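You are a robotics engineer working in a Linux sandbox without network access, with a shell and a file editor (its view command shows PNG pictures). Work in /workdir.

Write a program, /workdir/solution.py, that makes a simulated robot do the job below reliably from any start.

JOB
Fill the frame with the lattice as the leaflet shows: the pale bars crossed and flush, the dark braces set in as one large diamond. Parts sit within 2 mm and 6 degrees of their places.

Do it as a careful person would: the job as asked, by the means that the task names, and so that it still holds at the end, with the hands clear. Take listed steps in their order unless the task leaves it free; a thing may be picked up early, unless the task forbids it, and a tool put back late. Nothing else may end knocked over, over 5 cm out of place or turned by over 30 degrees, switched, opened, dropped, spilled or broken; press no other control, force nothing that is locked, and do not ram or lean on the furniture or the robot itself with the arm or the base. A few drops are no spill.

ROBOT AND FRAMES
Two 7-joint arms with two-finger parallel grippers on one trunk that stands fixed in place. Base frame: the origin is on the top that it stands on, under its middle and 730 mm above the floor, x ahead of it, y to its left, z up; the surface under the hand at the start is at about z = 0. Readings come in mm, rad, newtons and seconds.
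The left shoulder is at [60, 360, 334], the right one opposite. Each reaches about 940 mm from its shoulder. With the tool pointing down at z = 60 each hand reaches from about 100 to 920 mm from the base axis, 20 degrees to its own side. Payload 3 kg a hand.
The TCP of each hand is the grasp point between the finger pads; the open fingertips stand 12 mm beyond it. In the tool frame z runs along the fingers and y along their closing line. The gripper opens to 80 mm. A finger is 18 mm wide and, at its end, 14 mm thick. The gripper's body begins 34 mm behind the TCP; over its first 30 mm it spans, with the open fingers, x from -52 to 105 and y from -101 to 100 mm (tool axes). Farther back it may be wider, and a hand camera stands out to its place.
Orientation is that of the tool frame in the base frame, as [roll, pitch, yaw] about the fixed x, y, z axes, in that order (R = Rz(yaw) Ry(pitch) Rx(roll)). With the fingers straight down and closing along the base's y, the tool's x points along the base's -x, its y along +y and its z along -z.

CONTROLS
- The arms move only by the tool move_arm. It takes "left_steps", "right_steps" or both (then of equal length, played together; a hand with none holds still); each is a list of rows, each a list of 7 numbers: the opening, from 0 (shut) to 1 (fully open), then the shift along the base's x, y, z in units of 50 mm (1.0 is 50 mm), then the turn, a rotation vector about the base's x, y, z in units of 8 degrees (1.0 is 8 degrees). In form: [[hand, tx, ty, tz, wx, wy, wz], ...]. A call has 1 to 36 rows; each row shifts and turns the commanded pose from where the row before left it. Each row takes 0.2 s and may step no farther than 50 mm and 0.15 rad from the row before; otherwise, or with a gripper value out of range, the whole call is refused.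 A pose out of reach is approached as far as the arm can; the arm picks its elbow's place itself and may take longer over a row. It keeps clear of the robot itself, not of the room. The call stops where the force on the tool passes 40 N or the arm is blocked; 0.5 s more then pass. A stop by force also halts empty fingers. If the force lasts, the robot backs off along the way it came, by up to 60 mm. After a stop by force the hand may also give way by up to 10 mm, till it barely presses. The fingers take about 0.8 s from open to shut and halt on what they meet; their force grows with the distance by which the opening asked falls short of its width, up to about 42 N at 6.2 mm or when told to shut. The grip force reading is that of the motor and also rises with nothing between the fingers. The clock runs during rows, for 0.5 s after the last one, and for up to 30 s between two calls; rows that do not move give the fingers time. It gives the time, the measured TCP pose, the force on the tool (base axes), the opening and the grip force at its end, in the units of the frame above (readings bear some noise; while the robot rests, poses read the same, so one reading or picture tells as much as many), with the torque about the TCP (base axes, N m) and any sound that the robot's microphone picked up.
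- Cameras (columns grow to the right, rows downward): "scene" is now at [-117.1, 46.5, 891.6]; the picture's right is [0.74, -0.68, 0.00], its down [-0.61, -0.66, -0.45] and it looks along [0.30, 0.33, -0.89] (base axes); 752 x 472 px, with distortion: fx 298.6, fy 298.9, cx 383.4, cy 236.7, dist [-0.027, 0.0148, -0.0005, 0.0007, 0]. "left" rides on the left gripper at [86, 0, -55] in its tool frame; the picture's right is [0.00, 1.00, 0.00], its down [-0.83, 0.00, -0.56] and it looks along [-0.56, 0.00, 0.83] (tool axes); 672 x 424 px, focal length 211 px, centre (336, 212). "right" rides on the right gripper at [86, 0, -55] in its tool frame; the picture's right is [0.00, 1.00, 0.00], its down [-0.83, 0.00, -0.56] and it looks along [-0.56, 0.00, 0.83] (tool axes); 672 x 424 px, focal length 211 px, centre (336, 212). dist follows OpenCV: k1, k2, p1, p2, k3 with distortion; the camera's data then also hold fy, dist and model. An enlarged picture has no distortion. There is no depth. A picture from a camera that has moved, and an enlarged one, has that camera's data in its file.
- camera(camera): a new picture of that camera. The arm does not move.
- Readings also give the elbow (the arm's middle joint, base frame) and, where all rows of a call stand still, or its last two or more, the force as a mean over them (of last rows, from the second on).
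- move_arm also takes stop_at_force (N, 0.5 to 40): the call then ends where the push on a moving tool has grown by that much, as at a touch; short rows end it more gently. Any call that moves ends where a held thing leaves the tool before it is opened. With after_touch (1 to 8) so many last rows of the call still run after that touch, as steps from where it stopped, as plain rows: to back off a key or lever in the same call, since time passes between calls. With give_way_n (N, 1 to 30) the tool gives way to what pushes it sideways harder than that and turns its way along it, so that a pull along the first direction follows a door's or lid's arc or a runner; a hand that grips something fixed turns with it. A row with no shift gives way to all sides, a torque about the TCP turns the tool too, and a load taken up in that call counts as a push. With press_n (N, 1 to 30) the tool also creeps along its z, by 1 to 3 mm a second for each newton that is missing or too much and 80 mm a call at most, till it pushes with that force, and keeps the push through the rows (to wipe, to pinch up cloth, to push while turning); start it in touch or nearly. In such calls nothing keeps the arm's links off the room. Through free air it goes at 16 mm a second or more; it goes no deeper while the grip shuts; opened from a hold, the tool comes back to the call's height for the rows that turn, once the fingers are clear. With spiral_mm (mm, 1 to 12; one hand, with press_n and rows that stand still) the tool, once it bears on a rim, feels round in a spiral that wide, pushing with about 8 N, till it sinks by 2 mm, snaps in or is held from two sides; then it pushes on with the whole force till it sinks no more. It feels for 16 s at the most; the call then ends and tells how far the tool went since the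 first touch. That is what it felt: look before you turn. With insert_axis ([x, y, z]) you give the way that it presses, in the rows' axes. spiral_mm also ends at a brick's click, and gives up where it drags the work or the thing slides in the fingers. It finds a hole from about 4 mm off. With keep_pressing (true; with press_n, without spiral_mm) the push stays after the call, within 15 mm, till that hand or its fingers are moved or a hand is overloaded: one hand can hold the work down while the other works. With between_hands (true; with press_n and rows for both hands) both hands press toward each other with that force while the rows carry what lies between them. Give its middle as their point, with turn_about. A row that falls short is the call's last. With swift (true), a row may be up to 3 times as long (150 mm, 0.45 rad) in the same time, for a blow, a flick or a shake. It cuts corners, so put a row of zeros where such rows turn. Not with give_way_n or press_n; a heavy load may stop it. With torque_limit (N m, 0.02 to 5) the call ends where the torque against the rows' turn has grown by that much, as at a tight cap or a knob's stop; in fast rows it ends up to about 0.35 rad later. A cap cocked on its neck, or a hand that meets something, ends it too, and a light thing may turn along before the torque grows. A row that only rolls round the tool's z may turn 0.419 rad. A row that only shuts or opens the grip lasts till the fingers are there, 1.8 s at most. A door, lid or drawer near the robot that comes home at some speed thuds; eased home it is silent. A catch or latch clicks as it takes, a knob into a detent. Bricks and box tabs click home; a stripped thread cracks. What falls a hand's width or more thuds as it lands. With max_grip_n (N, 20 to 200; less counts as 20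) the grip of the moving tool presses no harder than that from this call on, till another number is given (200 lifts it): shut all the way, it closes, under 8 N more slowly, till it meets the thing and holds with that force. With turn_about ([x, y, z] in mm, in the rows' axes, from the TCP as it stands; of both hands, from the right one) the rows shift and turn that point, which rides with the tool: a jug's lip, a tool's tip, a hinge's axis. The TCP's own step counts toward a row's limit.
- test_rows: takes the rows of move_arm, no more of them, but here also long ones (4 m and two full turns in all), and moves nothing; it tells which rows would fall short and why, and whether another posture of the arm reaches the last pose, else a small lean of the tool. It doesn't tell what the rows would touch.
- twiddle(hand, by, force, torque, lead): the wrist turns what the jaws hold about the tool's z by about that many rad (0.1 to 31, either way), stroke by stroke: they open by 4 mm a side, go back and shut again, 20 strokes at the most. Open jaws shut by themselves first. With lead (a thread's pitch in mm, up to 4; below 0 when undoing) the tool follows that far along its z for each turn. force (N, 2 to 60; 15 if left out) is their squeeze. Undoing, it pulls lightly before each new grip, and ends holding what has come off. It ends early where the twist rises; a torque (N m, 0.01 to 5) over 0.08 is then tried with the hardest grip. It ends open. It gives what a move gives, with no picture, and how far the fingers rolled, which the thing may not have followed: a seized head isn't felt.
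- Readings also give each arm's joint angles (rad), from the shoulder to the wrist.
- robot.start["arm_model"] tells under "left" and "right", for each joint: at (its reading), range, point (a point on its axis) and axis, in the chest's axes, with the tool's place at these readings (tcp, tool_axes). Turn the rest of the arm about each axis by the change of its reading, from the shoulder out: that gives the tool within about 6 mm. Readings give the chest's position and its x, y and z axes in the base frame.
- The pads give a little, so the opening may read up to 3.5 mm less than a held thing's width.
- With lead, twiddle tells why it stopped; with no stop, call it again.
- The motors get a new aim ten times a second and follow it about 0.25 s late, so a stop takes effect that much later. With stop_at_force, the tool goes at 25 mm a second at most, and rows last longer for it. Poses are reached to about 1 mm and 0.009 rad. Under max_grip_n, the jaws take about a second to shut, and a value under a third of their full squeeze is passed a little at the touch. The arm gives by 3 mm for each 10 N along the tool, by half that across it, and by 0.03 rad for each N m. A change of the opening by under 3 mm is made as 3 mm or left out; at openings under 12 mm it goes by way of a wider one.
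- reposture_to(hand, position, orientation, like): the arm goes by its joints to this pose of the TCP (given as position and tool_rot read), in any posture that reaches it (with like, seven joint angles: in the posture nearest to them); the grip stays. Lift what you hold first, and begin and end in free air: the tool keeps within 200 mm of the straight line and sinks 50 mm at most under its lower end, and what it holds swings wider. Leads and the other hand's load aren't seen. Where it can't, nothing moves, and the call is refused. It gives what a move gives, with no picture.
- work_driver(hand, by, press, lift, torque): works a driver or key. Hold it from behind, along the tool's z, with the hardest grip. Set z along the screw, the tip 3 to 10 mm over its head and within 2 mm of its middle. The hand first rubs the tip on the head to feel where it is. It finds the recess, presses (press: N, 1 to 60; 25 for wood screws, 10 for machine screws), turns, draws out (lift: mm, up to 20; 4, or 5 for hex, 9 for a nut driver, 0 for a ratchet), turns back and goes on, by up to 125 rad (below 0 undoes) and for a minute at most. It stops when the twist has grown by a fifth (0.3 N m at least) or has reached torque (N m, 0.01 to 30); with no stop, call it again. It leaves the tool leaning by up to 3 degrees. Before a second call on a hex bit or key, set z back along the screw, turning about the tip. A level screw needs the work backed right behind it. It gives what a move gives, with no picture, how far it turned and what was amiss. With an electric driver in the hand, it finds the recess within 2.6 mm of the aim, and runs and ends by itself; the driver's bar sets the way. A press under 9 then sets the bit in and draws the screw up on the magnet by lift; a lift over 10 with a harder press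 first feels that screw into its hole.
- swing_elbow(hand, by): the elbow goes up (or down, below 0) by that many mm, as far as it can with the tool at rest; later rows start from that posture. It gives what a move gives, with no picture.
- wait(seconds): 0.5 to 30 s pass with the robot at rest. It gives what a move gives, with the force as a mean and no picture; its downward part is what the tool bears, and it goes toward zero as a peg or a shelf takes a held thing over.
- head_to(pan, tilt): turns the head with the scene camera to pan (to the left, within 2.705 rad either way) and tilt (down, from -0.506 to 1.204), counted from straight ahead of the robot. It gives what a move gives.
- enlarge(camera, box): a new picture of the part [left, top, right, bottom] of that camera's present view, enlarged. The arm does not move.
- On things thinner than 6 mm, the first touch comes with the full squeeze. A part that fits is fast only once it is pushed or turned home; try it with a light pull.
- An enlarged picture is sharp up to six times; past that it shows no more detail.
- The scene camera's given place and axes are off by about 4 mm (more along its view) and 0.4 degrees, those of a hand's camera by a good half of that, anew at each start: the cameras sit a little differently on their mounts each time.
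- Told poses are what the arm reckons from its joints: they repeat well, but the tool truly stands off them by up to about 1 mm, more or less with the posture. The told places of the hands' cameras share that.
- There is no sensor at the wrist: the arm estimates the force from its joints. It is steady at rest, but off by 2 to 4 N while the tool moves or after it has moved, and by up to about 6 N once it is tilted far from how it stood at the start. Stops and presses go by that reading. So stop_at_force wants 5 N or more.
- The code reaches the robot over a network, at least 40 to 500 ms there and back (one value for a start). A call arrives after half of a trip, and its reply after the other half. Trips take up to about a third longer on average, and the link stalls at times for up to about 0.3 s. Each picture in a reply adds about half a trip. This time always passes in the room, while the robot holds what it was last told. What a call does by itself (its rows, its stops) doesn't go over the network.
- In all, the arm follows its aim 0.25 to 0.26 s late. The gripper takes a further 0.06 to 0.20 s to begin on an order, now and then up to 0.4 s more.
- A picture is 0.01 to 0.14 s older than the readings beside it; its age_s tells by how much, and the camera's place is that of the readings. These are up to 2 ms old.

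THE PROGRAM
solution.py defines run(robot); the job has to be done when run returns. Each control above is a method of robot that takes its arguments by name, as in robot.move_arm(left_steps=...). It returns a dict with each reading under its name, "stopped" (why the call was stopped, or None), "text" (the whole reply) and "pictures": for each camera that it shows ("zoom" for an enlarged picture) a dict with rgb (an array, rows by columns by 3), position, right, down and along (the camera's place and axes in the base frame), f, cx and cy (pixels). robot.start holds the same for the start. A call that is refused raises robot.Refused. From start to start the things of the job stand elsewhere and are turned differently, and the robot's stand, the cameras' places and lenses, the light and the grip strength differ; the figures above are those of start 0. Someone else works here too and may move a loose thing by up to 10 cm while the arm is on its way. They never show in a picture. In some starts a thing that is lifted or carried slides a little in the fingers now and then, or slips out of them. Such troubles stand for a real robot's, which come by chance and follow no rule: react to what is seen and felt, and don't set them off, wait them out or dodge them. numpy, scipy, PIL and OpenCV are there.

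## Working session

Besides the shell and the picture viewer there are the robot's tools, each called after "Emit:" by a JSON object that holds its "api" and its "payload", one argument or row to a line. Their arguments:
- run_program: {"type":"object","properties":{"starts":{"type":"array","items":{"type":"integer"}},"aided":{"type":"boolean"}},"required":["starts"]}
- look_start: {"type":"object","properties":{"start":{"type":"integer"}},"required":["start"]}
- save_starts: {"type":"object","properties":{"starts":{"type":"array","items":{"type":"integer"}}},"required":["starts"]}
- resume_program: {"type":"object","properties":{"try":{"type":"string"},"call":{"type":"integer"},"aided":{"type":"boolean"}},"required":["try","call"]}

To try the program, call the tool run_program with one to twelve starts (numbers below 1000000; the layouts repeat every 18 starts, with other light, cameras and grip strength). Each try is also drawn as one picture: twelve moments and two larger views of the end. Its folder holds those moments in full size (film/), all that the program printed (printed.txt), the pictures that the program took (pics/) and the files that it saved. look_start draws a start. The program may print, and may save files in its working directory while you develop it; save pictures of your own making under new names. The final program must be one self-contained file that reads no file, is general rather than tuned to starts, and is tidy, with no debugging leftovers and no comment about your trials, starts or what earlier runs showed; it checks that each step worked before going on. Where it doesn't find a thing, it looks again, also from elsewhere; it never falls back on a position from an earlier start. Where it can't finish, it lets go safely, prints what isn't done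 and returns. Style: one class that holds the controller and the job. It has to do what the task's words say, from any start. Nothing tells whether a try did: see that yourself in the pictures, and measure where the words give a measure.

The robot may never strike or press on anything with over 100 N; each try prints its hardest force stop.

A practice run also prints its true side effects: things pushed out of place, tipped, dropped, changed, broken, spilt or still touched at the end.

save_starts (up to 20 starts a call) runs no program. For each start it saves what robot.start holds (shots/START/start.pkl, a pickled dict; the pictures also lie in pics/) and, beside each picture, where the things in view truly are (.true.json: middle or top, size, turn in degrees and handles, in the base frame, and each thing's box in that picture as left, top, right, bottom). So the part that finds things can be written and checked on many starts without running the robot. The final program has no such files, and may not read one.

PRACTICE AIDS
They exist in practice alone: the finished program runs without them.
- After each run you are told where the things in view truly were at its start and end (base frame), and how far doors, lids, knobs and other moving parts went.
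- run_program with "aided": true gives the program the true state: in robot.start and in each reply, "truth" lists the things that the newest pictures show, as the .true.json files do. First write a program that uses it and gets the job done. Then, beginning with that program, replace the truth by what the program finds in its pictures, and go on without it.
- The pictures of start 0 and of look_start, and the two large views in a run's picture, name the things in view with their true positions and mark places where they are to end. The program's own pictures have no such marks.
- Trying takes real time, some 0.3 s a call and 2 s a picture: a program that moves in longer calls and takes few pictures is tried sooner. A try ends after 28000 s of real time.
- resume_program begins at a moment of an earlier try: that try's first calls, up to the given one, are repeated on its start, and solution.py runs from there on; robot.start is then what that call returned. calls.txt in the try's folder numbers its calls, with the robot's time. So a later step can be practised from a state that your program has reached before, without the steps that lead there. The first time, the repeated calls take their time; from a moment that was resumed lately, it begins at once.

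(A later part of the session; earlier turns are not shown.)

```bash
cd /workdir; cat src/50_map.py src/55_survey.py src/60_plan.py
```

```text
    # ------------------------------------------------------- what is in the way

    @staticmethod
    def heights(raster, points):
        cell = np.clip(np.rint(points[..., :2] - MAP_CORNER).astype(int), 0, np.array(MAP_SIZE) - 1)
        return raster[cell[..., 1], cell[..., 0]]

    @staticmethod
    def stamp(raster, points, top):
        """Raise a height map to top over the outline of these points."""
        hull = cv2.convexHull(np.int32(np.rint(points[:, :2] - MAP_CORNER)))
        x, y, width, height = cv2.boundingRect(hull)
        patch = raster[max(y, 0):y + height, max(x, 0):x + width]
        mask = cv2.fillConvexPoly(np.zeros(patch.shape, np.uint8), hull - [max(x, 0), max(y, 0)], 1)
        np.maximum(patch, mask * top, out=patch, casting="unsafe")

    def draw_ground(self):
        """Draw the height map of everything but the loose parts, at a pixel a millimetre."""
        y, x = np.mgrid[:MAP_SIZE[1], :MAP_SIZE[0]].astype(np.float32) + MAP_CORNER[::-1, None, None]
        into = inverse(self.frame)
        ahead, aside = (into[k, 0] * x + into[k, 1] * y + into[k, 3] for k in (0, 1))
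        foot = self.leaflet_foot[np.clip(aside + 700, 0, len(self.leaflet_foot) - 1).astype(int)]
        ground = np.where(ahead >= foot, np.minimum((ahead - foot) * LEAFLET_SLOPE + 3, LEAFLET_Z), 0)
        ground[np.abs(aside) > BENCH_HALF] = LEAFLET_Z
        for arm in self.arms.values():
            ground[np.hypot(x - arm.base[0], y - arm.base[1]) < 78] = LEAFLET_Z
        self.foreign = np.uint8(ground > 0)
        for x0, x1, y0, y1, top in [BOARD, *FITTINGS, (-OUTER, OUTER, -OUTER, OUTER, TOP_Z)]:
            ground[(ahead >= x0) & (ahead <= x1) & (aside >= y0) & (aside <= y1)] = top
        ground[np.maximum(np.abs(ahead), np.abs(aside)) < INNER] = FLOOR_Z
        self.ground = np.float32(ground)
        for place in self.places:
            if place.done:
                self.stamp(self.ground, carry(self.frame @ place.pose, self.corners(place.kind)), TOP_Z)

        self.draw_parts()

    def draw_parts(self):
        """Add the loose parts, with a tight margin for the fingers and a wide one for the rest of the hand."""
        raster = self.ground.copy()
        for part in self.parts:
            corners = carry(part.pose, self.corners(part.kind))
            self.stamp(raster, corners, corners[:, 2].max())
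        self.tight, self.wide = (cv2.dilate(raster, np.ones((size, size), np.uint8)) for size in (3, 9))

    @staticmethod
    def hand_shape():
        """Points on the shut fingers, and on the hand's body with its camera and the wrist."""
        finger = np.concatenate([grid(np.linspace(-PAD_HALF, PAD_HALF, 5), np.linspace(0.01, thick, 4), [z])
                                 for z, thick in ((TIP, 14), (4, 16.5), (-8, 20.5), (-22, 25))])
        body = [grid(xs, np.linspace(-101, 101, 18), [z])
                for xs, z in (((-15, -5, 5, 15), -34), ((-27, 27), -60), ((-31, 31), -100))]
        body += [grid([x], (-14, 0, 14), [z]) for x, z in ((97, -49), (109, -70), (86, -56), (74, -63), (50, -70))]
        body += [grid((-52, -41, -30), np.linspace(-35, 35, 7), (-45, -83))]
        body += [carry(turn(z=angle), grid([55], [0], (-110, -160, -210, -260))) for angle in range(0, 360, 30)]
        return np.r_[finger, finger * [1, -1, 1]], np.concatenate(body)

    def fingers(self, gaps):
        return self.finger_points + np.sign(self.finger_points) * [0, 0.5, 0] * np.reshape(gaps, (-1, 1, 1))

    def sunk(self, raster, poses, points):
        """For each pose, how deep the deepest of its points lies in a height map."""
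        points = carry(poses, points)
        return (self.heights(raster, points) - points[..., 2]).max(axis=-1)

    def footprint(self, kind, flat, margin=0.0):
        """Points over a part's underside, in axes that have z up however it lies."""
        half, side, below = LENGTH[kind] / 2, (TALL if flat else THICK) / 2, (THICK if flat else TALL) / 2
        return grid(*(np.linspace(-size, size, int(size / 2) + 2) for size in (half + margin / 2, side + margin)), [-below])

    def lift_needed(self, hand, poses):
        points, held = np.r_[self.fingers(self.gap[hand])[0], self.body_points], self.held[hand]
        if held:
            points = np.r_[points, carry(held.seat, self.footprint(held.kind, held.flat))]
        return np.maximum(self.sunk(self.wide, poses, points) + 15, 0)

    # -------------------------------------------------------------- looking round

    def look_from(self, place, turns, box=None):
        """A picture with a hand's camera at or near this place, by the arm and the turn of the tool that suit best."""
        ways = list(itertools.product(turns, (0, 45, 90)))
        poses = np.array([shift(*place) @ shift(out) @ spin @ DOWN @ shift(*-CAMERA[:3, 3]) for spin, out in ways])
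        options = [(strain + 0.3 * self.parked[hand] + 0.03 * k + ways[k][1] / 30, hand, poses[k])
                   for hand in HANDS for k, strain in enumerate(self.posture(hand, poses)[1])]
        for cost, hand, pose in sorted(options, key=lambda option: option[0])[:4]:
            if cost < np.inf and self.travel(hand, pose):
                return self.photo(hand, box)
        return None

    def find_frame(self):
        """Look for the frame from high above, from one place after another; gives the view that shows it."""
        for place in ((300, 100, 500), (330, 300, 450), (330, -150, 450), (360, 500, 450), (330, -400, 450)):
            view = self.look_from(place, [turn(y=15), turn(z=-45) @ turn(y=15), turn(z=45) @ turn(y=15)])
            frame = view and self.spot_frame(view)
            if frame is not None:
                self.frame = frame
                return view
        return None

    def calibrate(self, hand):
        """Look at the frame with the wrist turned four ways, to learn the camera's seat and colours."""
        bearing, radius = self.to_polar(hand, (self.frame @ DOWN)[None])[0, :2]
        for height in (200, 230):
            poses = [self.from_polar(hand, bearing, np.clip(radius, 350, 720), height, twist) for twist in (-120, -40, 40, 120)]
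            views = [self.photo(hand, [126, 0, 546, 265]) for pose in poses if self.travel(hand, pose)]
            if len(views) > 2 and self.fit_mount(views):
                self.learn_tint(views[1])
                return True
        return False

    def survey(self):
        """Look along the whole board, and closely where a part was in doubt, and find the loose parts.

        Each survey looks from other places than the last.
        """
        stagger, height = (1, -1)[self.surveys % 2], 260 + 25 * (self.surveys % 3)
        self.surveys += 1
        turns = [turn(z=yaw) @ turn(y=19) for yaw in (-90, 90)]
        spots = carry(self.frame, np.array([(27 - 30 * stagger * (-1) ** k, 130 * k, height) for k in range(-3, 4)]))
        shots = [(spot, turns) for spot in spots]
        shots += [((min(x, 450) - 25, y + aside, 200), turns + [turn(y=19)]) for x, y in self.doubts[-2:] for aside in (-50, 50)]
        shots.sort(key=lambda shot: shot[0][1], reverse=self.parked["right"])
        views = [view for view in (self.look_from(*shot, WIDE) for shot in shots) if view]
        for view in views:
            if length(view.told[:2, 3] - self.frame[:2, 3]) < 100:
                self.follow_frame(view)
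        if self.leaflet_foot is None:
            self.find_leaflets(views + [self.overview])
        self.parts = []
        self.draw_ground()
        self.parts = [part for kind in LENGTH for part in self.find_parts(views, kind)]
        self.draw_parts()

    def follow_frame(self, view):
        """Keep up with the frame, should it have slid."""
        seen = self.fit_frame(view, self.frame)
        if seen is not None and length(unscrew(inverse(self.frame) @ seen)[[0, 1, 5]] * [1, 1, 2]) > 2:
            self.frame = shift(*seen[:2, 3]) @ turn(z=heading(seen[:2, 0]))
            return True
        return False

    # ------------------------------------------------------------------ planning

    @staticmethod
    def seat(pose):
        """A part's pose turned about its length so that z is up, however it lies."""
        return max((pose @ turn(x=angle) for angle in (0, 90, 180, 270)), key=lambda turned: turned[2, 2])

    @staticmethod
    def grip_table(kind, flat):
        """All the ways to take a part from above, as tool poses in its seat's axes.

        With a skewed approach, the shutting fingers turn the part into the grip. A brace can also be taken by its ends.
        """
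        width, height = (TALL, THICK) if flat else (THICK, TALL)
        depth = THICK - 0.7 if flat else 12.0 if kind == "bar" else 7.0
        spots = (0, 23, 46, 69, 84) if kind == "bar" else (0, 13, 19)
        rows = []
        for pitch, flip, play in itertools.product((0, -10, 10, -18, 18, -25, 25, -35, 35), (0, 180), (13.0, 7.0)):
            lean = math.radians(pitch)
            tips = shift(z=height / 2 - depth + PAD_HALF * abs(math.sin(lean))) @ turn(z=flip) @ turn(y=pitch) @ DOWN
            tool, cost = tips @ shift(z=-TIP), (pitch / 25) ** 2 + (1.0 if play < 10 else 0.0)
            for spot, skew in itertools.product({*spots, *(-spot for spot in spots)}, (0, -25, 25, -45, 45)):
                twist = math.radians(abs(skew))
                gap = width / math.cos(twist) + 2 * (PAD_HALF + depth * abs(math.tan(lean))) * math.tan(twist) + play
                grip = shift(spot) @ tool
                off_centre = abs(spot) / LENGTH[kind]
                rows.append((shift(spot) @ turn(z=skew) @ tool, grip, gap, width, abs(skew),
                             cost + 16 * off_centre ** 2 + abs(skew) / 8))
            for aside in (0.0, -4.0, 4.0) if kind == "brace" else ():
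                lowest = PAD_HALF * np.sign(pitch) * (-1 if flip else 1) if flat else 0.0
                grip = turn(z=90) @ shift(aside - lowest) @ tool
                rows.append((grip, grip, LENGTH[kind] + play, LENGTH[kind], 0.0, cost + 2 + abs(aside) / 3))
        names = ("approach", "grip", "gap", "width", "skew", "cost")
        table = SimpleNamespace(**{name: np.array(column) for name, column in zip(names, zip(*rows))})
        table.slack = 1.2 if flat else depth - 4.0
        return table

    def reach(self, hand, tools, gaps, slack):
        """Tool poses raised till the fingers clear all things, and their costs.

        The cost is infinite where that takes more than slack, where the body is in the way, or out of reach.
        """
        rise = np.maximum(self.sunk(self.tight, tools, self.fingers(gaps)) + 0.6, 0)
        tools = tools.copy()
        tools[:, 2, 3] += rise
        good = (rise <= slack) & (self.sunk(self.wide, tools, self.body_points) < -2)
        for other, pose in self.refused:
            if other == hand:
                good &= length((tools - pose)[:, :3] * [70, 70, 70, 1], axis=(1, 2)) > 30
        cost = np.full(len(tools), np.inf)
        if good.any():
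            cost[good] = 2 * self.posture(hand, tools[good])[1]
        return tools, cost, rise

    def insertions(self, hand, places, grips):
        """For each grip, the cheapest way to one of these places: its cost, the place, and the part's seat there."""
        kind = places[0].kind
        tips = carry(grips, np.array([[0, 0, TIP]]))[:, 0]
        upright = (np.abs(grips[:, 1, 1]) > 0.99) & (grips[:, 2, 2] < -0.87)
        near_end = LENGTH[kind] / 2 - tips[:, 0] * np.sign(grips[:, 0, 0])
        fit = upright & (np.abs(tips[:, 0]) < (75 if kind == "bar" else 8)) & (near_end < 85)
        ways = [(place, self.frame @ self.seat(place.pose) @ turn(z=yaw)) for place in places for yaw in (0, 180)]
        costs = np.full((len(ways), len(grips)), np.inf)
        for k, (_, seat) in enumerate(ways if fit.any() else []):
            costs[k, fit] = self.reach(hand, seat @ grips[fit], 15.0, 1.0 if kind == "bar" else 10.0)[1]
        return costs.min(axis=0), [ways[k] for k in costs.argmin(axis=0)]

    @staticmethod
    def taking_spots(kind, grips):
        """For grips on a flat part, where along it the other hand can take it over; nan where it can't."""
        away = -np.sign(grips[:, 0, 2])
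        spots = carry(grips, np.array([[0, 0, TIP]]))[:, 0, 0] - away * (27 if kind == "brace" else 45)
        leaning = (np.abs(np.abs(grips[:, 0, 2]) - 0.42) < 0.08) & (np.abs(grips[:, 1, 1]) > 0.99)
        return np.where(leaning & (np.abs(spots) < LENGTH[kind] / 2 - 11), spots, math.nan)

    def onward(self, hand, places, flat):
        """For each grip of the table, the cost of what is still to do once a part is held so."""
        table = self.grips[places[0].kind, flat]
        if flat:
            return np.where(np.isnan(self.taking_spots(places[0].kind, table.grip)), RELAY, 0) + HAND_OVER + RELAY
        cost = np.full(len(table.cost), RELAY)
        square = table.skew == 0
        cost[square] = np.minimum(self.insertions(hand, places, table.grip[square])[0], RELAY)
        return cost

    def suits(self, part, place):
        """Whether a part can go to a place as it is, or once it is stood up."""
        return part.kind == place.kind and (part.kind == "brace" or part.pose[2, 2] * place.pose[2, 2] > -0.7)

    def grasps(self, hand, part, rows=slice(None)):
        """Tool poses that take a part where it is with these rows of the grip table, their costs, and their rise."""
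        flat = self.lies_flat(part.pose)
        table, seat = self.grips[part.kind, flat], self.seat(part.pose)
        tools, cost, rise = self.reach(hand, seat @ table.approach[rows], table.gap[rows], table.slack)
        turned = tools @ inverse(table.grip[rows])
        swept = self.sunk(self.ground, turned, self.footprint(part.kind, flat)) + rise
        shut = self.sunk(self.ground, tools, self.fingers(table.width[rows] + 2))
        cost[(shut > 0) | (table.skew[rows] > 0) & (swept > 1.5)] = np.inf
        return tools, cost + table.cost[rows] + rise / 2, rise

    def plan(self, places):
        """The cheapest grasp of any part that suits these places; None if there is none."""
        parts = [part for part in self.parts if self.suits(part, places[0])]
        plans = []
        for hand, flat in itertools.product(HANDS, {self.lies_flat(part.pose) for part in parts}):
            onward = self.onward(hand, places, flat)
            for part in parts:
                if self.lies_flat(part.pose) == flat:
                    _, cost, rise = self.grasps(hand, part)
                    cost += np.where(rise > 3, np.maximum(onward, RELAY), onward)
                    row = int(np.argmin(cost))
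                    plans.append(SimpleNamespace(cost=cost[row] + 10 * part.tries, hand=hand, part=part, row=row))
        return min((plan for plan in plans if plan.cost < np.inf), key=lambda plan: plan.cost, default=None)

    def free_seats(self, kind, flat):
        """Seats on bare, level board or table, with room round them for the fingers."""
        spots = carry(self.frame, grid(np.arange(-200, 150, 25), np.arange(-500, 501, 25), [0]))
        spots = spots[np.abs(carry(inverse(self.frame), spots)[:, :2]).max(axis=1) > OUTER]
        spots[:, 2] = self.heights(self.ground, spots)
        spots = spots[(spots[:, 2] <= BOARD_Z) & (self.heights(self.wide, spots) == spots[:, 2])]
        seats = np.tile([turn(z=yaw) for yaw in range(0, 360, 30)], (len(spots), 1, 1))
        seats[:, :3, 3] = np.repeat(spots, 12, axis=0) + [0, 0, (THICK if flat else TALL) / 2]
        under = carry(seats, self.footprint(kind, flat, 8.0))
        level = (self.heights(self.wide, under) < under[..., 2] + 0.1) & (self.heights(self.ground, under) > under[..., 2] - 0.1)
        return seats[level.all(axis=1)]

    def prospects(self, seats, places, flat, count):
        """For each seat, the cost of taking a part from there to one of the places, by the best so many grips."""
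        table, best = self.grips[places[0].kind, flat], np.full(len(seats), 1000.0)
        for hand in HANDS:
            ahead = self.onward(hand, places, flat) + table.cost
            ahead[(table.skew > 0) | (table.gap < table.width + 10)] = np.inf
            for row in np.argsort(ahead)[:count]:
                best = np.minimum(best, self.reach(hand, seats @ table.approach[row], table.gap[row], 1.2)[1] + ahead[row])
        return best

    def resting_place(self, hand, places):
        """The tool pose that sets the held part down where it is best taken on from; None if there is none."""
        held = self.held[hand]
        seats = self.free_seats(held.kind, held.flat)
        tools, cost, _ = self.reach(hand, seats @ inverse(held.seat), held.width + 12, 2.5)
        cost += length(seats[:, :2, 3] - self.aim[hand][:2, 3], axis=1) / 200
        good = np.flatnonzero(cost < np.inf)
        if len(good) == 0:
            return None
        good = good[::1 + len(good) // 500]
        return seats[good[np.argmin(cost[good] + self.prospects(seats[good], places, held.flat, 4))]] @ inverse(held.seat)

    def meeting(self, giver, place):
        """Tool poses for the giver and the taker of the flat part in hand, so that it ends standing as place needs."""
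        held, taker = self.held[giver], HANDS[giver == "left"]
        grip = inverse(held.seat)
        spot, away = self.taking_spots(held.kind, grip[None])[0], -np.sign(grip[0, 2])
        if np.isnan(spot):
            return None
        rolls = [roll for roll in (90, -90) if held.kind == "brace" or (turn(x=-roll) @ held.own)[2, 2] * place.pose[2, 2] > 0]
        options = []
        for roll, yaw, tilt, x, y in itertools.product(rolls, range(0, 360, 20), (35, 45, 55), (300, 360, 420), (-150, -75, 0, 75, 150)):
            seat = shift(x, y, 110) @ turn(z=yaw) @ turn(x=-math.copysign(tilt, roll))
            taken = turn(x=roll) @ shift(spot, 0, 0.5) @ turn(z=90 + 90 * away) @ turn(y=25) @ DOWN @ shift(z=-TIP)
            options.append((seat @ grip, seat @ taken, roll))
        gives, takes, rolls = (np.array(column) for column in zip(*options))
        apart = (takes - gives)[:, 1, 2] * np.sign(self.arms[giver].base[1])
        over_frame = np.abs(carry(inverse(self.frame), gives[:, :3, 3])[:, :2]).max(axis=1) < OUTER + 40
        cost = self.reach(giver, gives, 30.0, 0.0)[1] + self.reach(taker, takes, 24.0, 0.0)[1] - 2 * apart + 3 * over_frame
        best = np.argmin(np.where(apart > 0.5, cost, np.inf))
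        return (gives[best], takes[best], rolls[best]) if cost[best] < np.inf and apart[best] > 0.5 else None

    def slide(self, part, places):
        """The hand and its two poses that drag a part under the shut fingertips to where a grip can take it.

        The part must be off the map. It follows the fingers only part of the way.
        """
        kind, flat, seat = part.kind, self.lies_flat(part.pose), self.seat(part.pose)
        ways = np.array([(far * math.cos(angle), far * math.sin(angle), 0, 0, 0, spin) for far in (8, 16, 30, 60, 110)
                         for angle in np.arange(16) * math.pi / 8 + math.radians(heading(self.frame[:2, 0]))
                         for spin in np.array([0, -1, 1, -2, 2]) * 700 / LENGTH[kind]])

        def dragged(way):
            return shift(*seat[:3, 3]) @ screw(way) @ shift(*-seat[:3, 3])

        foot = self.footprint(kind, flat, -2.0)
        paths = np.array([[dragged(way * share) @ seat for share in (0.2, 0.4, 0.65, 0.85, 1.0)] for way in ways])
        free = self.sunk(self.tight, paths, foot).max(axis=1) < max(self.sunk(self.tight, seat, foot), 0) + 1.5
        if not free.any():
            return None
        ways = ways[free]
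        costs = self.prospects(paths[free, 2], places, flat, 130) + length(ways, axis=1) / 20
        touches = np.array([seat @ shift(along * LENGTH[kind], aside, (THICK if flat else TALL) / 2) @ turn(z=yaw)
                            @ turn(y=pitch) @ DOWN @ shift(PAD_HALF * np.sign(pitch), 0, -TIP)
                            for along, aside, yaw, pitch in itertools.product(
                                (0, -0.2, 0.2, -0.38, 0.38), (0, -4, 4), range(0, 360, 30), (0, -10, 10, -18, 18, -30, 30))])
        awkward = length(touches[:, :2, 3] - seat[:2, 3], axis=1) * 4 / LENGTH[kind] + 20 * (1 + touches[:, 2, 2])
        starts = {hand: self.reach(hand, touches, 0.0, 1.0)[1] + awkward for hand in HANDS}
        for way in ways[np.argsort(costs)[:min(12, np.sum(costs < 1000))]]:
            totals = np.array([starts[hand] + self.reach(hand, dragged(way) @ touches, 0.0, 1.0)[1] for hand in HANDS])
            arm, row = np.unravel_index(np.argmin(totals), totals.shape)
            if totals[arm, row] < np.inf:
                return HANDS[arm], touches[row], dragged(way) @ touches[row]
        return None
```

```bash
cd /workdir; cat src/70_skills.py src/80_job.py src/99_tail.py; cat dev/h_log.py; cat dev/lib.py; ls runs dev
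```

```text
    # ------------------------------------------------------------------ handling

    def lower(self, hand, pose, force):
        """Go down to a pose gently; gives by how much a touch ended it early."""
        self.move(hand, [pose], step=4.0, stop_at_force=force)
        return self.tool(hand)[2, 3] - pose[2, 3] if self.state["stopped"] else 0.0

    def lift(self, hand, height=HOVER):
        self.move(hand, [shift(z=min(height, 6)) @ self.aim[hand], shift(z=height) @ self.aim[hand]], step=12.0)

    def ease_into(self, hand, pose):
        """Come to a pose from a little way off, since the arm leaves out very small moves."""
        return self.move(hand, [shift(z=4) @ pose @ turn(1, 1, 1), pose], step=12.0)

    def look_at(self, hand, part):
        """Refine a part's pose from just above it; False where it is not there, or not lying as was thought."""
        flat = self.lies_flat(part.pose)
        spread = (5, 0.05, 5, 0.05, 4, 0.05) if flat else (5, 5, 0.05, 0.05, 0.05, 4)
        view = self.photo(hand, WIDE)
        pose, share = max((self.fit_part(part.kind, part.pose, [view], spread, reaches) for reaches in ((6, 3, 1.5, 1), (2, 1))),
                          key=lambda fit: fit[1])
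        self.note("look", part.kind, unscrew(inverse(part.pose) @ pose), share)
        if share < 0.4 or length(pose[:3, 3] - part.pose[:3, 3]) > 6:
            return False
        part.pose = pose
        self.draw_parts()
        return True

    def pick(self, plan):
        """Take the planned part and lift it; False where the plan has to be made anew."""
        hand, part, row = plan.hand, plan.part, [plan.row]
        flat = self.lies_flat(part.pose)
        table = self.grips[part.kind, flat]
        self.gap[hand] = table.gap[plan.row]
        (pose,), *_ = self.grasps(hand, part, row)
        if not self.travel(hand, shift(z=HOVER) @ pose, then=[pose]):
            return False
        part.tries += 1
        if not self.look_at(hand, part):
            self.doubts.append(part.pose[:2, 3])
            raise Surprise(f"a {part.kind} is not where it was")
        (pose,), (cost,), _ = self.grasps(hand, part, row)
        if cost == np.inf:
            part.tries -= 0.7
            return False
        self.ease_into(hand, shift(z=22) @ pose)
        if self.lower(hand, pose, 8) > 2.5:
            raise Surprise(f"the fingers met something above a {part.kind}")
        self.set_gap(hand, 0.0)
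        nominal = inverse(table.grip[plan.row])
        seat = self.seat(part.pose)
        slid = unscrew(inverse(self.tool(hand)) @ seat @ table.approach[plan.row])
        self.held[hand] = SimpleNamespace(kind=part.kind, flat=flat, width=table.width[plan.row], own=inverse(seat) @ part.pose,
                                          seat=screw(slid * [1, 0, 1, 0, 1, 0]) @ nominal, square=table.skew[plan.row] == 0)
        self.parts.remove(part)
        self.draw_parts()
        self.check_hold(hand)
        self.lift(hand)
        return True

    def let_go(self, hand, gap):
        self.held[hand] = None
        self.set_gap(hand, gap)

    def set_down(self, hand, places):
        """Stand or lay the held part on a free spot, where it can be taken with a better grip."""
        held = self.held[hand]
        for _ in range(4):
            pose = self.resting_place(hand, places)
            if pose is not None and self.travel(hand, shift(z=HOVER) @ pose, then=[pose]):
                break
        else:
            raise Surprise(f"there is no way to set down a {held.kind}")
        self.move(hand, [shift(z=12) @ pose], step=12.0, stop_at_force=10)
        early = self.lower(hand, shift(z=-4) @ pose, 6) - 4
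        self.let_go(hand, held.width + 12)
        self.lift(hand)
        if early > 6:
            raise Surprise(f"a {held.kind} was set down on something")
        self.parts.append(SimpleNamespace(kind=held.kind, pose=pose @ held.seat @ held.own, tries=0))
        self.draw_parts()

    def hand_over(self, giver, place):
        """Pass a flat part to the other hand, which takes it by its faces; gives the hand that then holds it."""
        held, taker = self.held[giver], HANDS[giver == "left"]
        for _ in range(4):
            meeting = self.meeting(giver, place)
            if meeting is None:
                break
            give, take, roll = meeting
            self.gap[taker] = 24.0
            if not self.travel(giver, give) or not self.travel(taker, take @ shift(z=-90), then=[take], alone=False):
                continue
            if not self.move(taker, [take @ shift(z=-25), take], step=10.0, stop_at_force=8):
                self.move(taker, [take @ shift(z=-90)])
                break
            self.set_gap(taker, 0.0)
            if not 2 < self.state[taker + "_finger_gap"] < THICK + 2:
                self.set_gap(taker, 24.0)
                self.move(taker, [take @ shift(z=-90)])
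                break
            seat = inverse(take) @ give @ held.seat @ turn(x=roll)
            self.held[taker] = SimpleNamespace(kind=held.kind, flat=False, width=THICK, seat=seat,
                                               own=turn(x=-roll) @ held.own, square=False)
            self.let_go(giver, 30.0)
            self.move(giver, [give @ shift(z=-20), give @ shift(z=-90)], step=15.0)
            return taker
        return giver

    def drag(self, places):
        """Drag a part that no grip can take out into the open; False where there is none, or no way."""
        for part in [part for part in self.parts if self.suits(part, places[0])]:
            self.parts.remove(part)
            self.draw_parts()
            for _ in range(4):
                hand, start, end = self.slide(part, places) or (None,) * 3
                if hand is None:
                    break
                self.gap[hand] = 0.0
                if self.travel(hand, shift(z=HOVER) @ start, then=[start, end]):
                    self.lower(hand, shift(z=2) @ start, 8)
                    self.move(hand, [shift(z=-2.8) @ start, shift(z=-2.8) @ end], step=4.0, stop_at_force=25)
                    self.lift(hand)
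                    self.doubts.append(end[:2, 3])
                    self.survey()
                    return True
            self.parts.append(part)
        return False

    def measure(self, hand):
        """From above the frame: the frame's pose and the held part's seat in the hand, out of one picture."""
        held, view = self.held[hand], self.photo(hand, AHEAD)
        frame = self.fit_frame(view, self.frame, (3, 3, 0.7, 0.15, 0.15, 1), (30, 15, 8, 4))
        if frame is None:
            raise Surprise("the frame is not where it was")
        expected = view.tool @ held.seat
        seat, share = self.fit_part(held.kind, expected, [view], (2, 0.5, 0.4, 0.3, 0.3, 0.5), (3, 1.5, 0.8, 0.5),
                                    shown=lambda points: carry(held.seat, points)[:, 0] > PAD_HALF + 3)
        self.note("measure", unscrew(inverse(self.frame) @ frame), unscrew(inverse(expected) @ seat), share)
        return frame, inverse(view.tool) @ seat, share

    def insert(self, hand, places):
        """Set the held part into one of these places and press it flush; False where it is still in the hand."""
        held = self.held[hand]
        (cost,), ((place, target),) = self.insertions(hand, places, inverse(held.seat)[None])
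        if cost == np.inf or held.flat or not held.square:
            return False
        pose = target @ inverse(held.seat)
        (end,), _, (proud,) = self.reach(hand, pose[None], 15.0, 10.0)
        if not self.travel(hand, shift(z=HOVER) @ pose, then=[end]):
            return False
        target = inverse(self.frame) @ target
        for _ in range(3):
            self.ease_into(hand, shift(z=TALL + 5) @ pose)
            frame, seat, share = self.measure(hand)
            pose = frame @ target @ inverse(seat)
            self.ease_into(hand, shift(z=TALL + 3) @ pose)
            early = self.lower(hand, shift(z=proud) @ pose, 10)
            self.note("insert", early, unscrew(inverse(pose) @ self.tool(hand)), self.state[hand + "_force"])
            if early < 2:
                break
            self.lift(hand, TALL + 8 - early - proud)
        else:
            self.lift(hand, 25)
            return False
        self.let_go(hand, 15.0)
        self.lift(hand, 20 - proud)
        self.press(hand, place, frame @ target, pose)
        return True

    def press(self, hand, place, seat, pose):
        """Push a part down with the shut fingertips, and feel whether it is flush."""
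        along = carry(inverse(seat) @ pose, np.array([[0, 0, TIP]]))[0, 0] if place.kind == "bar" else 0.0
        edge = -PAD_HALF * np.clip(pose[2, 0] * 20, -1, 1)
        touch = pose.copy()
        touch[:3, 3] = carry(seat, np.array([[along, 0, TALL / 2]]))[0] - pose[:3, :3] @ [edge, 0, TIP]
        self.move(hand, [shift(z=11) @ touch])
        self.set_gap(hand, 0.0)
        self.lower(hand, shift(z=-6) @ touch, 30)
        proud, push = self.tool(hand)[2, 3] - touch[2, 3], self.state[hand + "_force"][2]
        self.note("press", proud, push)
        self.lift(hand)
        if abs(proud) > 1.6:
            raise Surprise(f"a {place.kind} is not flush")
        place.done = True
        self.draw_ground()

    # ------------------------------------------------------------------- the job

    def advance(self, places):
        """Bring one part into one of these places, or a step nearer to that."""
        plan = self.plan(places)
        self.note("plan", plan and (plan.hand, plan.part.kind, unscrew(plan.part.pose), plan.row, plan.cost))
        if plan is None:
            if self.drag(places):
                return
            raise Surprise(f"no {places[0].kind} is within reach")
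        if not self.pick(plan):
            return
        hand = plan.hand
        if self.held[hand].flat:
            hand = self.hand_over(hand, places[0])
        if not self.insert(hand, places):
            self.set_down(hand, places)

    def free_hands(self):
        """Put down whatever is held, right where it is, and draw the hands back."""
        for hand in HANDS:
            held = self.held[hand]
            if held:
                self.lower(hand, shift(z=-self.aim[hand][2, 3]) @ self.aim[hand], 6)
                self.let_go(hand, held.width + 12)
            if not self.parked[hand]:
                self.gap[hand] = max(self.gap[hand], self.state[hand + "_finger_gap"] + 10 * (self.state[hand + "_finger_gap"] > 2))
                self.lift(hand)

    def fill(self, step):
        """Do one step of the leaflet; False where that does not succeed."""
        setbacks = 0
        for _ in range(40):
            places = [place for place in self.places if place.step == step and not place.done]
            if not places or setbacks > 6:
                return not places
            try:
                self.advance(places)
            except Surprise as surprise:
                print(f"Looking again: {surprise}.")
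                setbacks += 1
                self.free_hands()
                self.survey()
        return False

    def run(self):
        for hand in HANDS:
            self.park(hand)
        self.overview = self.find_frame()
        if self.overview and all(self.calibrate(hand) for hand in HANDS):
            self.survey()
            all(self.fill(step) for step in sorted({place.step for place in self.places}))
        for hand in HANDS:
            self.park(hand)
        missing = [place.kind for place in self.places if not place.done]
        print(f"Not done: {missing.count('bar')} bars and {missing.count('brace')} braces are not in." if missing else "Done.")


def run(robot):
    LatticeJob(robot).run()

import pickle, builtins, traceback, time as _time
np.set_printoptions(suppress=True,precision=1,linewidth=200)
_log=open("log.txt","w")
def print(*a,**k):
    builtins.print(*a,file=_log,flush=True)
    if a and str(a[0]).startswith(("Done","Not done","Traceback")): builtins.print(*a)
class Dev(LatticeJob):
    n=0; truth=[]
    def note(self,*v):
        if v[0] in LENGTH: return
        def f(x):
            if isinstance(x,(float,np.floating)): return '%.2f'%x
            if isinstance(x,(tuple,list)): return '('+' '.join(f(y) for y in x)+')'
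            if isinstance(x,np.ndarray): return '['+' '.join('%.1f'%y for y in x.ravel())+']'
            return str(x)
        print('%4.0f #%d'%(self.state['time'],self.n),*[f(x) for x in v])
    def photo(self,hand,box=None):
        r=self.robot.camera(camera=hand) if box is None else self.robot.enlarge(camera=hand,box=box)
        p=list(r['pictures'].values())[0]; self.n+=1; self.truth=r.get('truth') or []
        ok,jpg=cv2.imencode('.png',p['rgb'])
        pickle.dump(dict(hand=hand,pic={**p,'rgb':None},png=jpg,truth=r.get('truth'),tool=self.tool(hand),
             job={k:getattr(self,k) for k in ('frame','parts','leaflet_foot','mount','tint','held','places')}),open('v%03d.pkl'%self.n,'wb'))
        return self.as_view(hand,p,self.tool(hand))
    def near(self,P):
        T=[t for t in self.truth if t['name'] in('notched bar','pointed brace')]
        if T:
            t=min(T,key=lambda t:length(t['centre']-P)); return (np.array(t['centre'])-P,t['yaw'],t['tilt'])
    def measure(self,hand):
        r=super().measure(hand)
        if self.truth: self.note('   truth-held',self.near((self.tool(hand)@r[1])[:3,3]))
        return r
    def survey(self):
        super().survey(); self.note('survey',[sum(p.kind==k for p in self.parts) for k in LENGTH],unscrew(self.frame))
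    def travel(self,hand,goal,*a,**k):
        r=super().travel(hand,goal,*a,**k)
        if not r: self.note('REFUSED',hand,unscrew(goal))
        return r
    def move(self,hand,poses,*a,**k):
        r=super().move(hand,poses,*a,**k)
        if not r: self.note('   stop',hand,str(self.state['stopped'])[:60],self.tool(hand)[:3,3]-poses[-1][:3,3],self.state[hand+'_force'])
        return r
    def set_down(self,hand,places):
        super().set_down(hand,places); self.note('set_down',hand,self.parts[-1].pose[:3,3])
    def hand_over(self,giver,place):
        r=super().hand_over(giver,place); self.note('hand_over',giver,r); return r
def run(robot):
    try: Dev(robot).run()
    except Exception: print(traceback.format_exc())
import sys,pickle,time,numpy as np,json,glob,re,importlib
sys.path.insert(0,'/workdir')
np.set_printoptions(suppress=True,precision=2,linewidth=170)
from main import *
from PIL import Image, ImageDraw
def sheet(ims,cols,w=None,name='/tmp/a.png'):
    ims=[Image.fromarray(np.uint8(np.clip(i,0,255))).convert('RGB') for i in ims]
    if w: ims=[i.resize((w,int(i.height*w/i.width)),Image.LANCZOS) for i in ims]
    W=max(i.width for i in ims); H=max(i.height for i in ims)
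    im=Image.new('RGB',(cols*W,-(-len(ims)//cols)*H))
    for k,i in enumerate(ims): im.paste(i,((k%cols)*W,(k//cols)*H))
    im.save(name)
def load(s,run=None):
    run=run or ('015' if s in (0,1,2,5,7,11,14,15,16) else '017')
    st=pickle.load(open(f'/workdir/shots/{s%18}/start.pkl','rb'))
    J=LatticeJob(SimpleNamespace(start=st))
    D=pickle.load(open(f'/workdir/runs/{run}_start{s}/data.pkl','rb'))
    for d in D: d['view']=J.as_view(d['hand'],d['pic'],d['tool'])
    T={(t['name'],tuple(t['centre'])):t for d in D for t in (d['truth'] or [])}
    return J,D,list(T.values())
def calibrated(s,run=None):
    J,D,T=load(s,run)
    J.frame=J.spot_frame(D[0]['view'])
    for h in HANDS: J.fit_mount([d['view'] for d in D if d['tag']=='cal' and d['hand']==h])
    return J,D,T
def hullmask(J,v,pose,half,shrink=0):
    P=J.project(v,carry(pose,grid(*[(-a,a) for a in half])))
    m=np.zeros(v.rgb.shape[:2],np.uint8)
    cv2.fillConvexPoly(m,np.int32(cv2.convexHull(np.float32(P))*16),1,shift=4)
    if shrink>0: m=cv2.erode(m,np.ones((2*shrink+1,)*2,np.uint8))
    if shrink<0: m=cv2.dilate(m,np.ones((-2*shrink+1,)*2,np.uint8))
    return m>0
def draw(J,v,parts,rgb=None):
    im=np.uint8((v.rgb if rgb is None else rgb).clip(0,255)).copy()
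    for kind,pose in parts:
        try: P=J.project(v,carry(pose,J.outline(v,kind,pose)[0]))
        except Exception: continue
        for u,w in P.round().astype(int):
            if 0<=u<im.shape[1] and 0<=w<im.shape[0]: im[w,u]=(255,0,0) if kind=='bar' else (0,255,0)
    return im
def desc(p):
    return np.r_[p[:3,3],heading(p[:2,0]),math.degrees(math.asin(p[2,0])),math.degrees(math.atan2(p[2,1],p[2,2]))].round(1)
def shot(run,n):
    d=pickle.load(open(glob.glob(f'/workdir/runs/{run}*/v{n:03d}.pkl')[0],'rb')); d['pic']['rgb']=cv2.imdecode(d['png'],1)
    global _J
    if '_J' not in globals(): _J=LatticeJob(SimpleNamespace(start=pickle.load(open('/workdir/shots/0/start.pkl','rb'))))
    J=_J; J.__dict__.update(d['job'])
    if J.leaflet_foot is not None: J.draw_ground()
    v=J.as_view(d['hand'],d['pic'],d['tool']); J.photo=lambda *a,**k:v
    return J,v,d
def dots(im,P,c):
    for u,w in np.round(P).astype(int):
        if 0<=u<im.shape[1] and 0<=w<im.shape[0]: im[w,u]=c
    return im
dev:
base.py
build.sh
e1.py
e2.py
e3.py
e4.py
e5.py
e6.py
e7.py
e8.py
h_collect.py
h_dead.py
h_log.py
h_survey.py
ho.py
kin.py
last.sh
layouts.py
lib.py
mont.py
t_plan.py
t_survey.py
v_end.py
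v_measure.py

runs:
002_start1
003_start1
004_start3
005_start3
006_start0
007_start16
008_start16
009_start16
010_start16
011_start16
012_start16
013_start3
014_start0
014_start5
015_start0
015_start1
015_start11
015_start14
015_start15
015_start16
015_start2
015_start5
015_start7
016_start3
017_start10
017_start12
017_start13
017_start17
017_start3
017_start4
017_start6
017_start8
017_start9
018_start12
```

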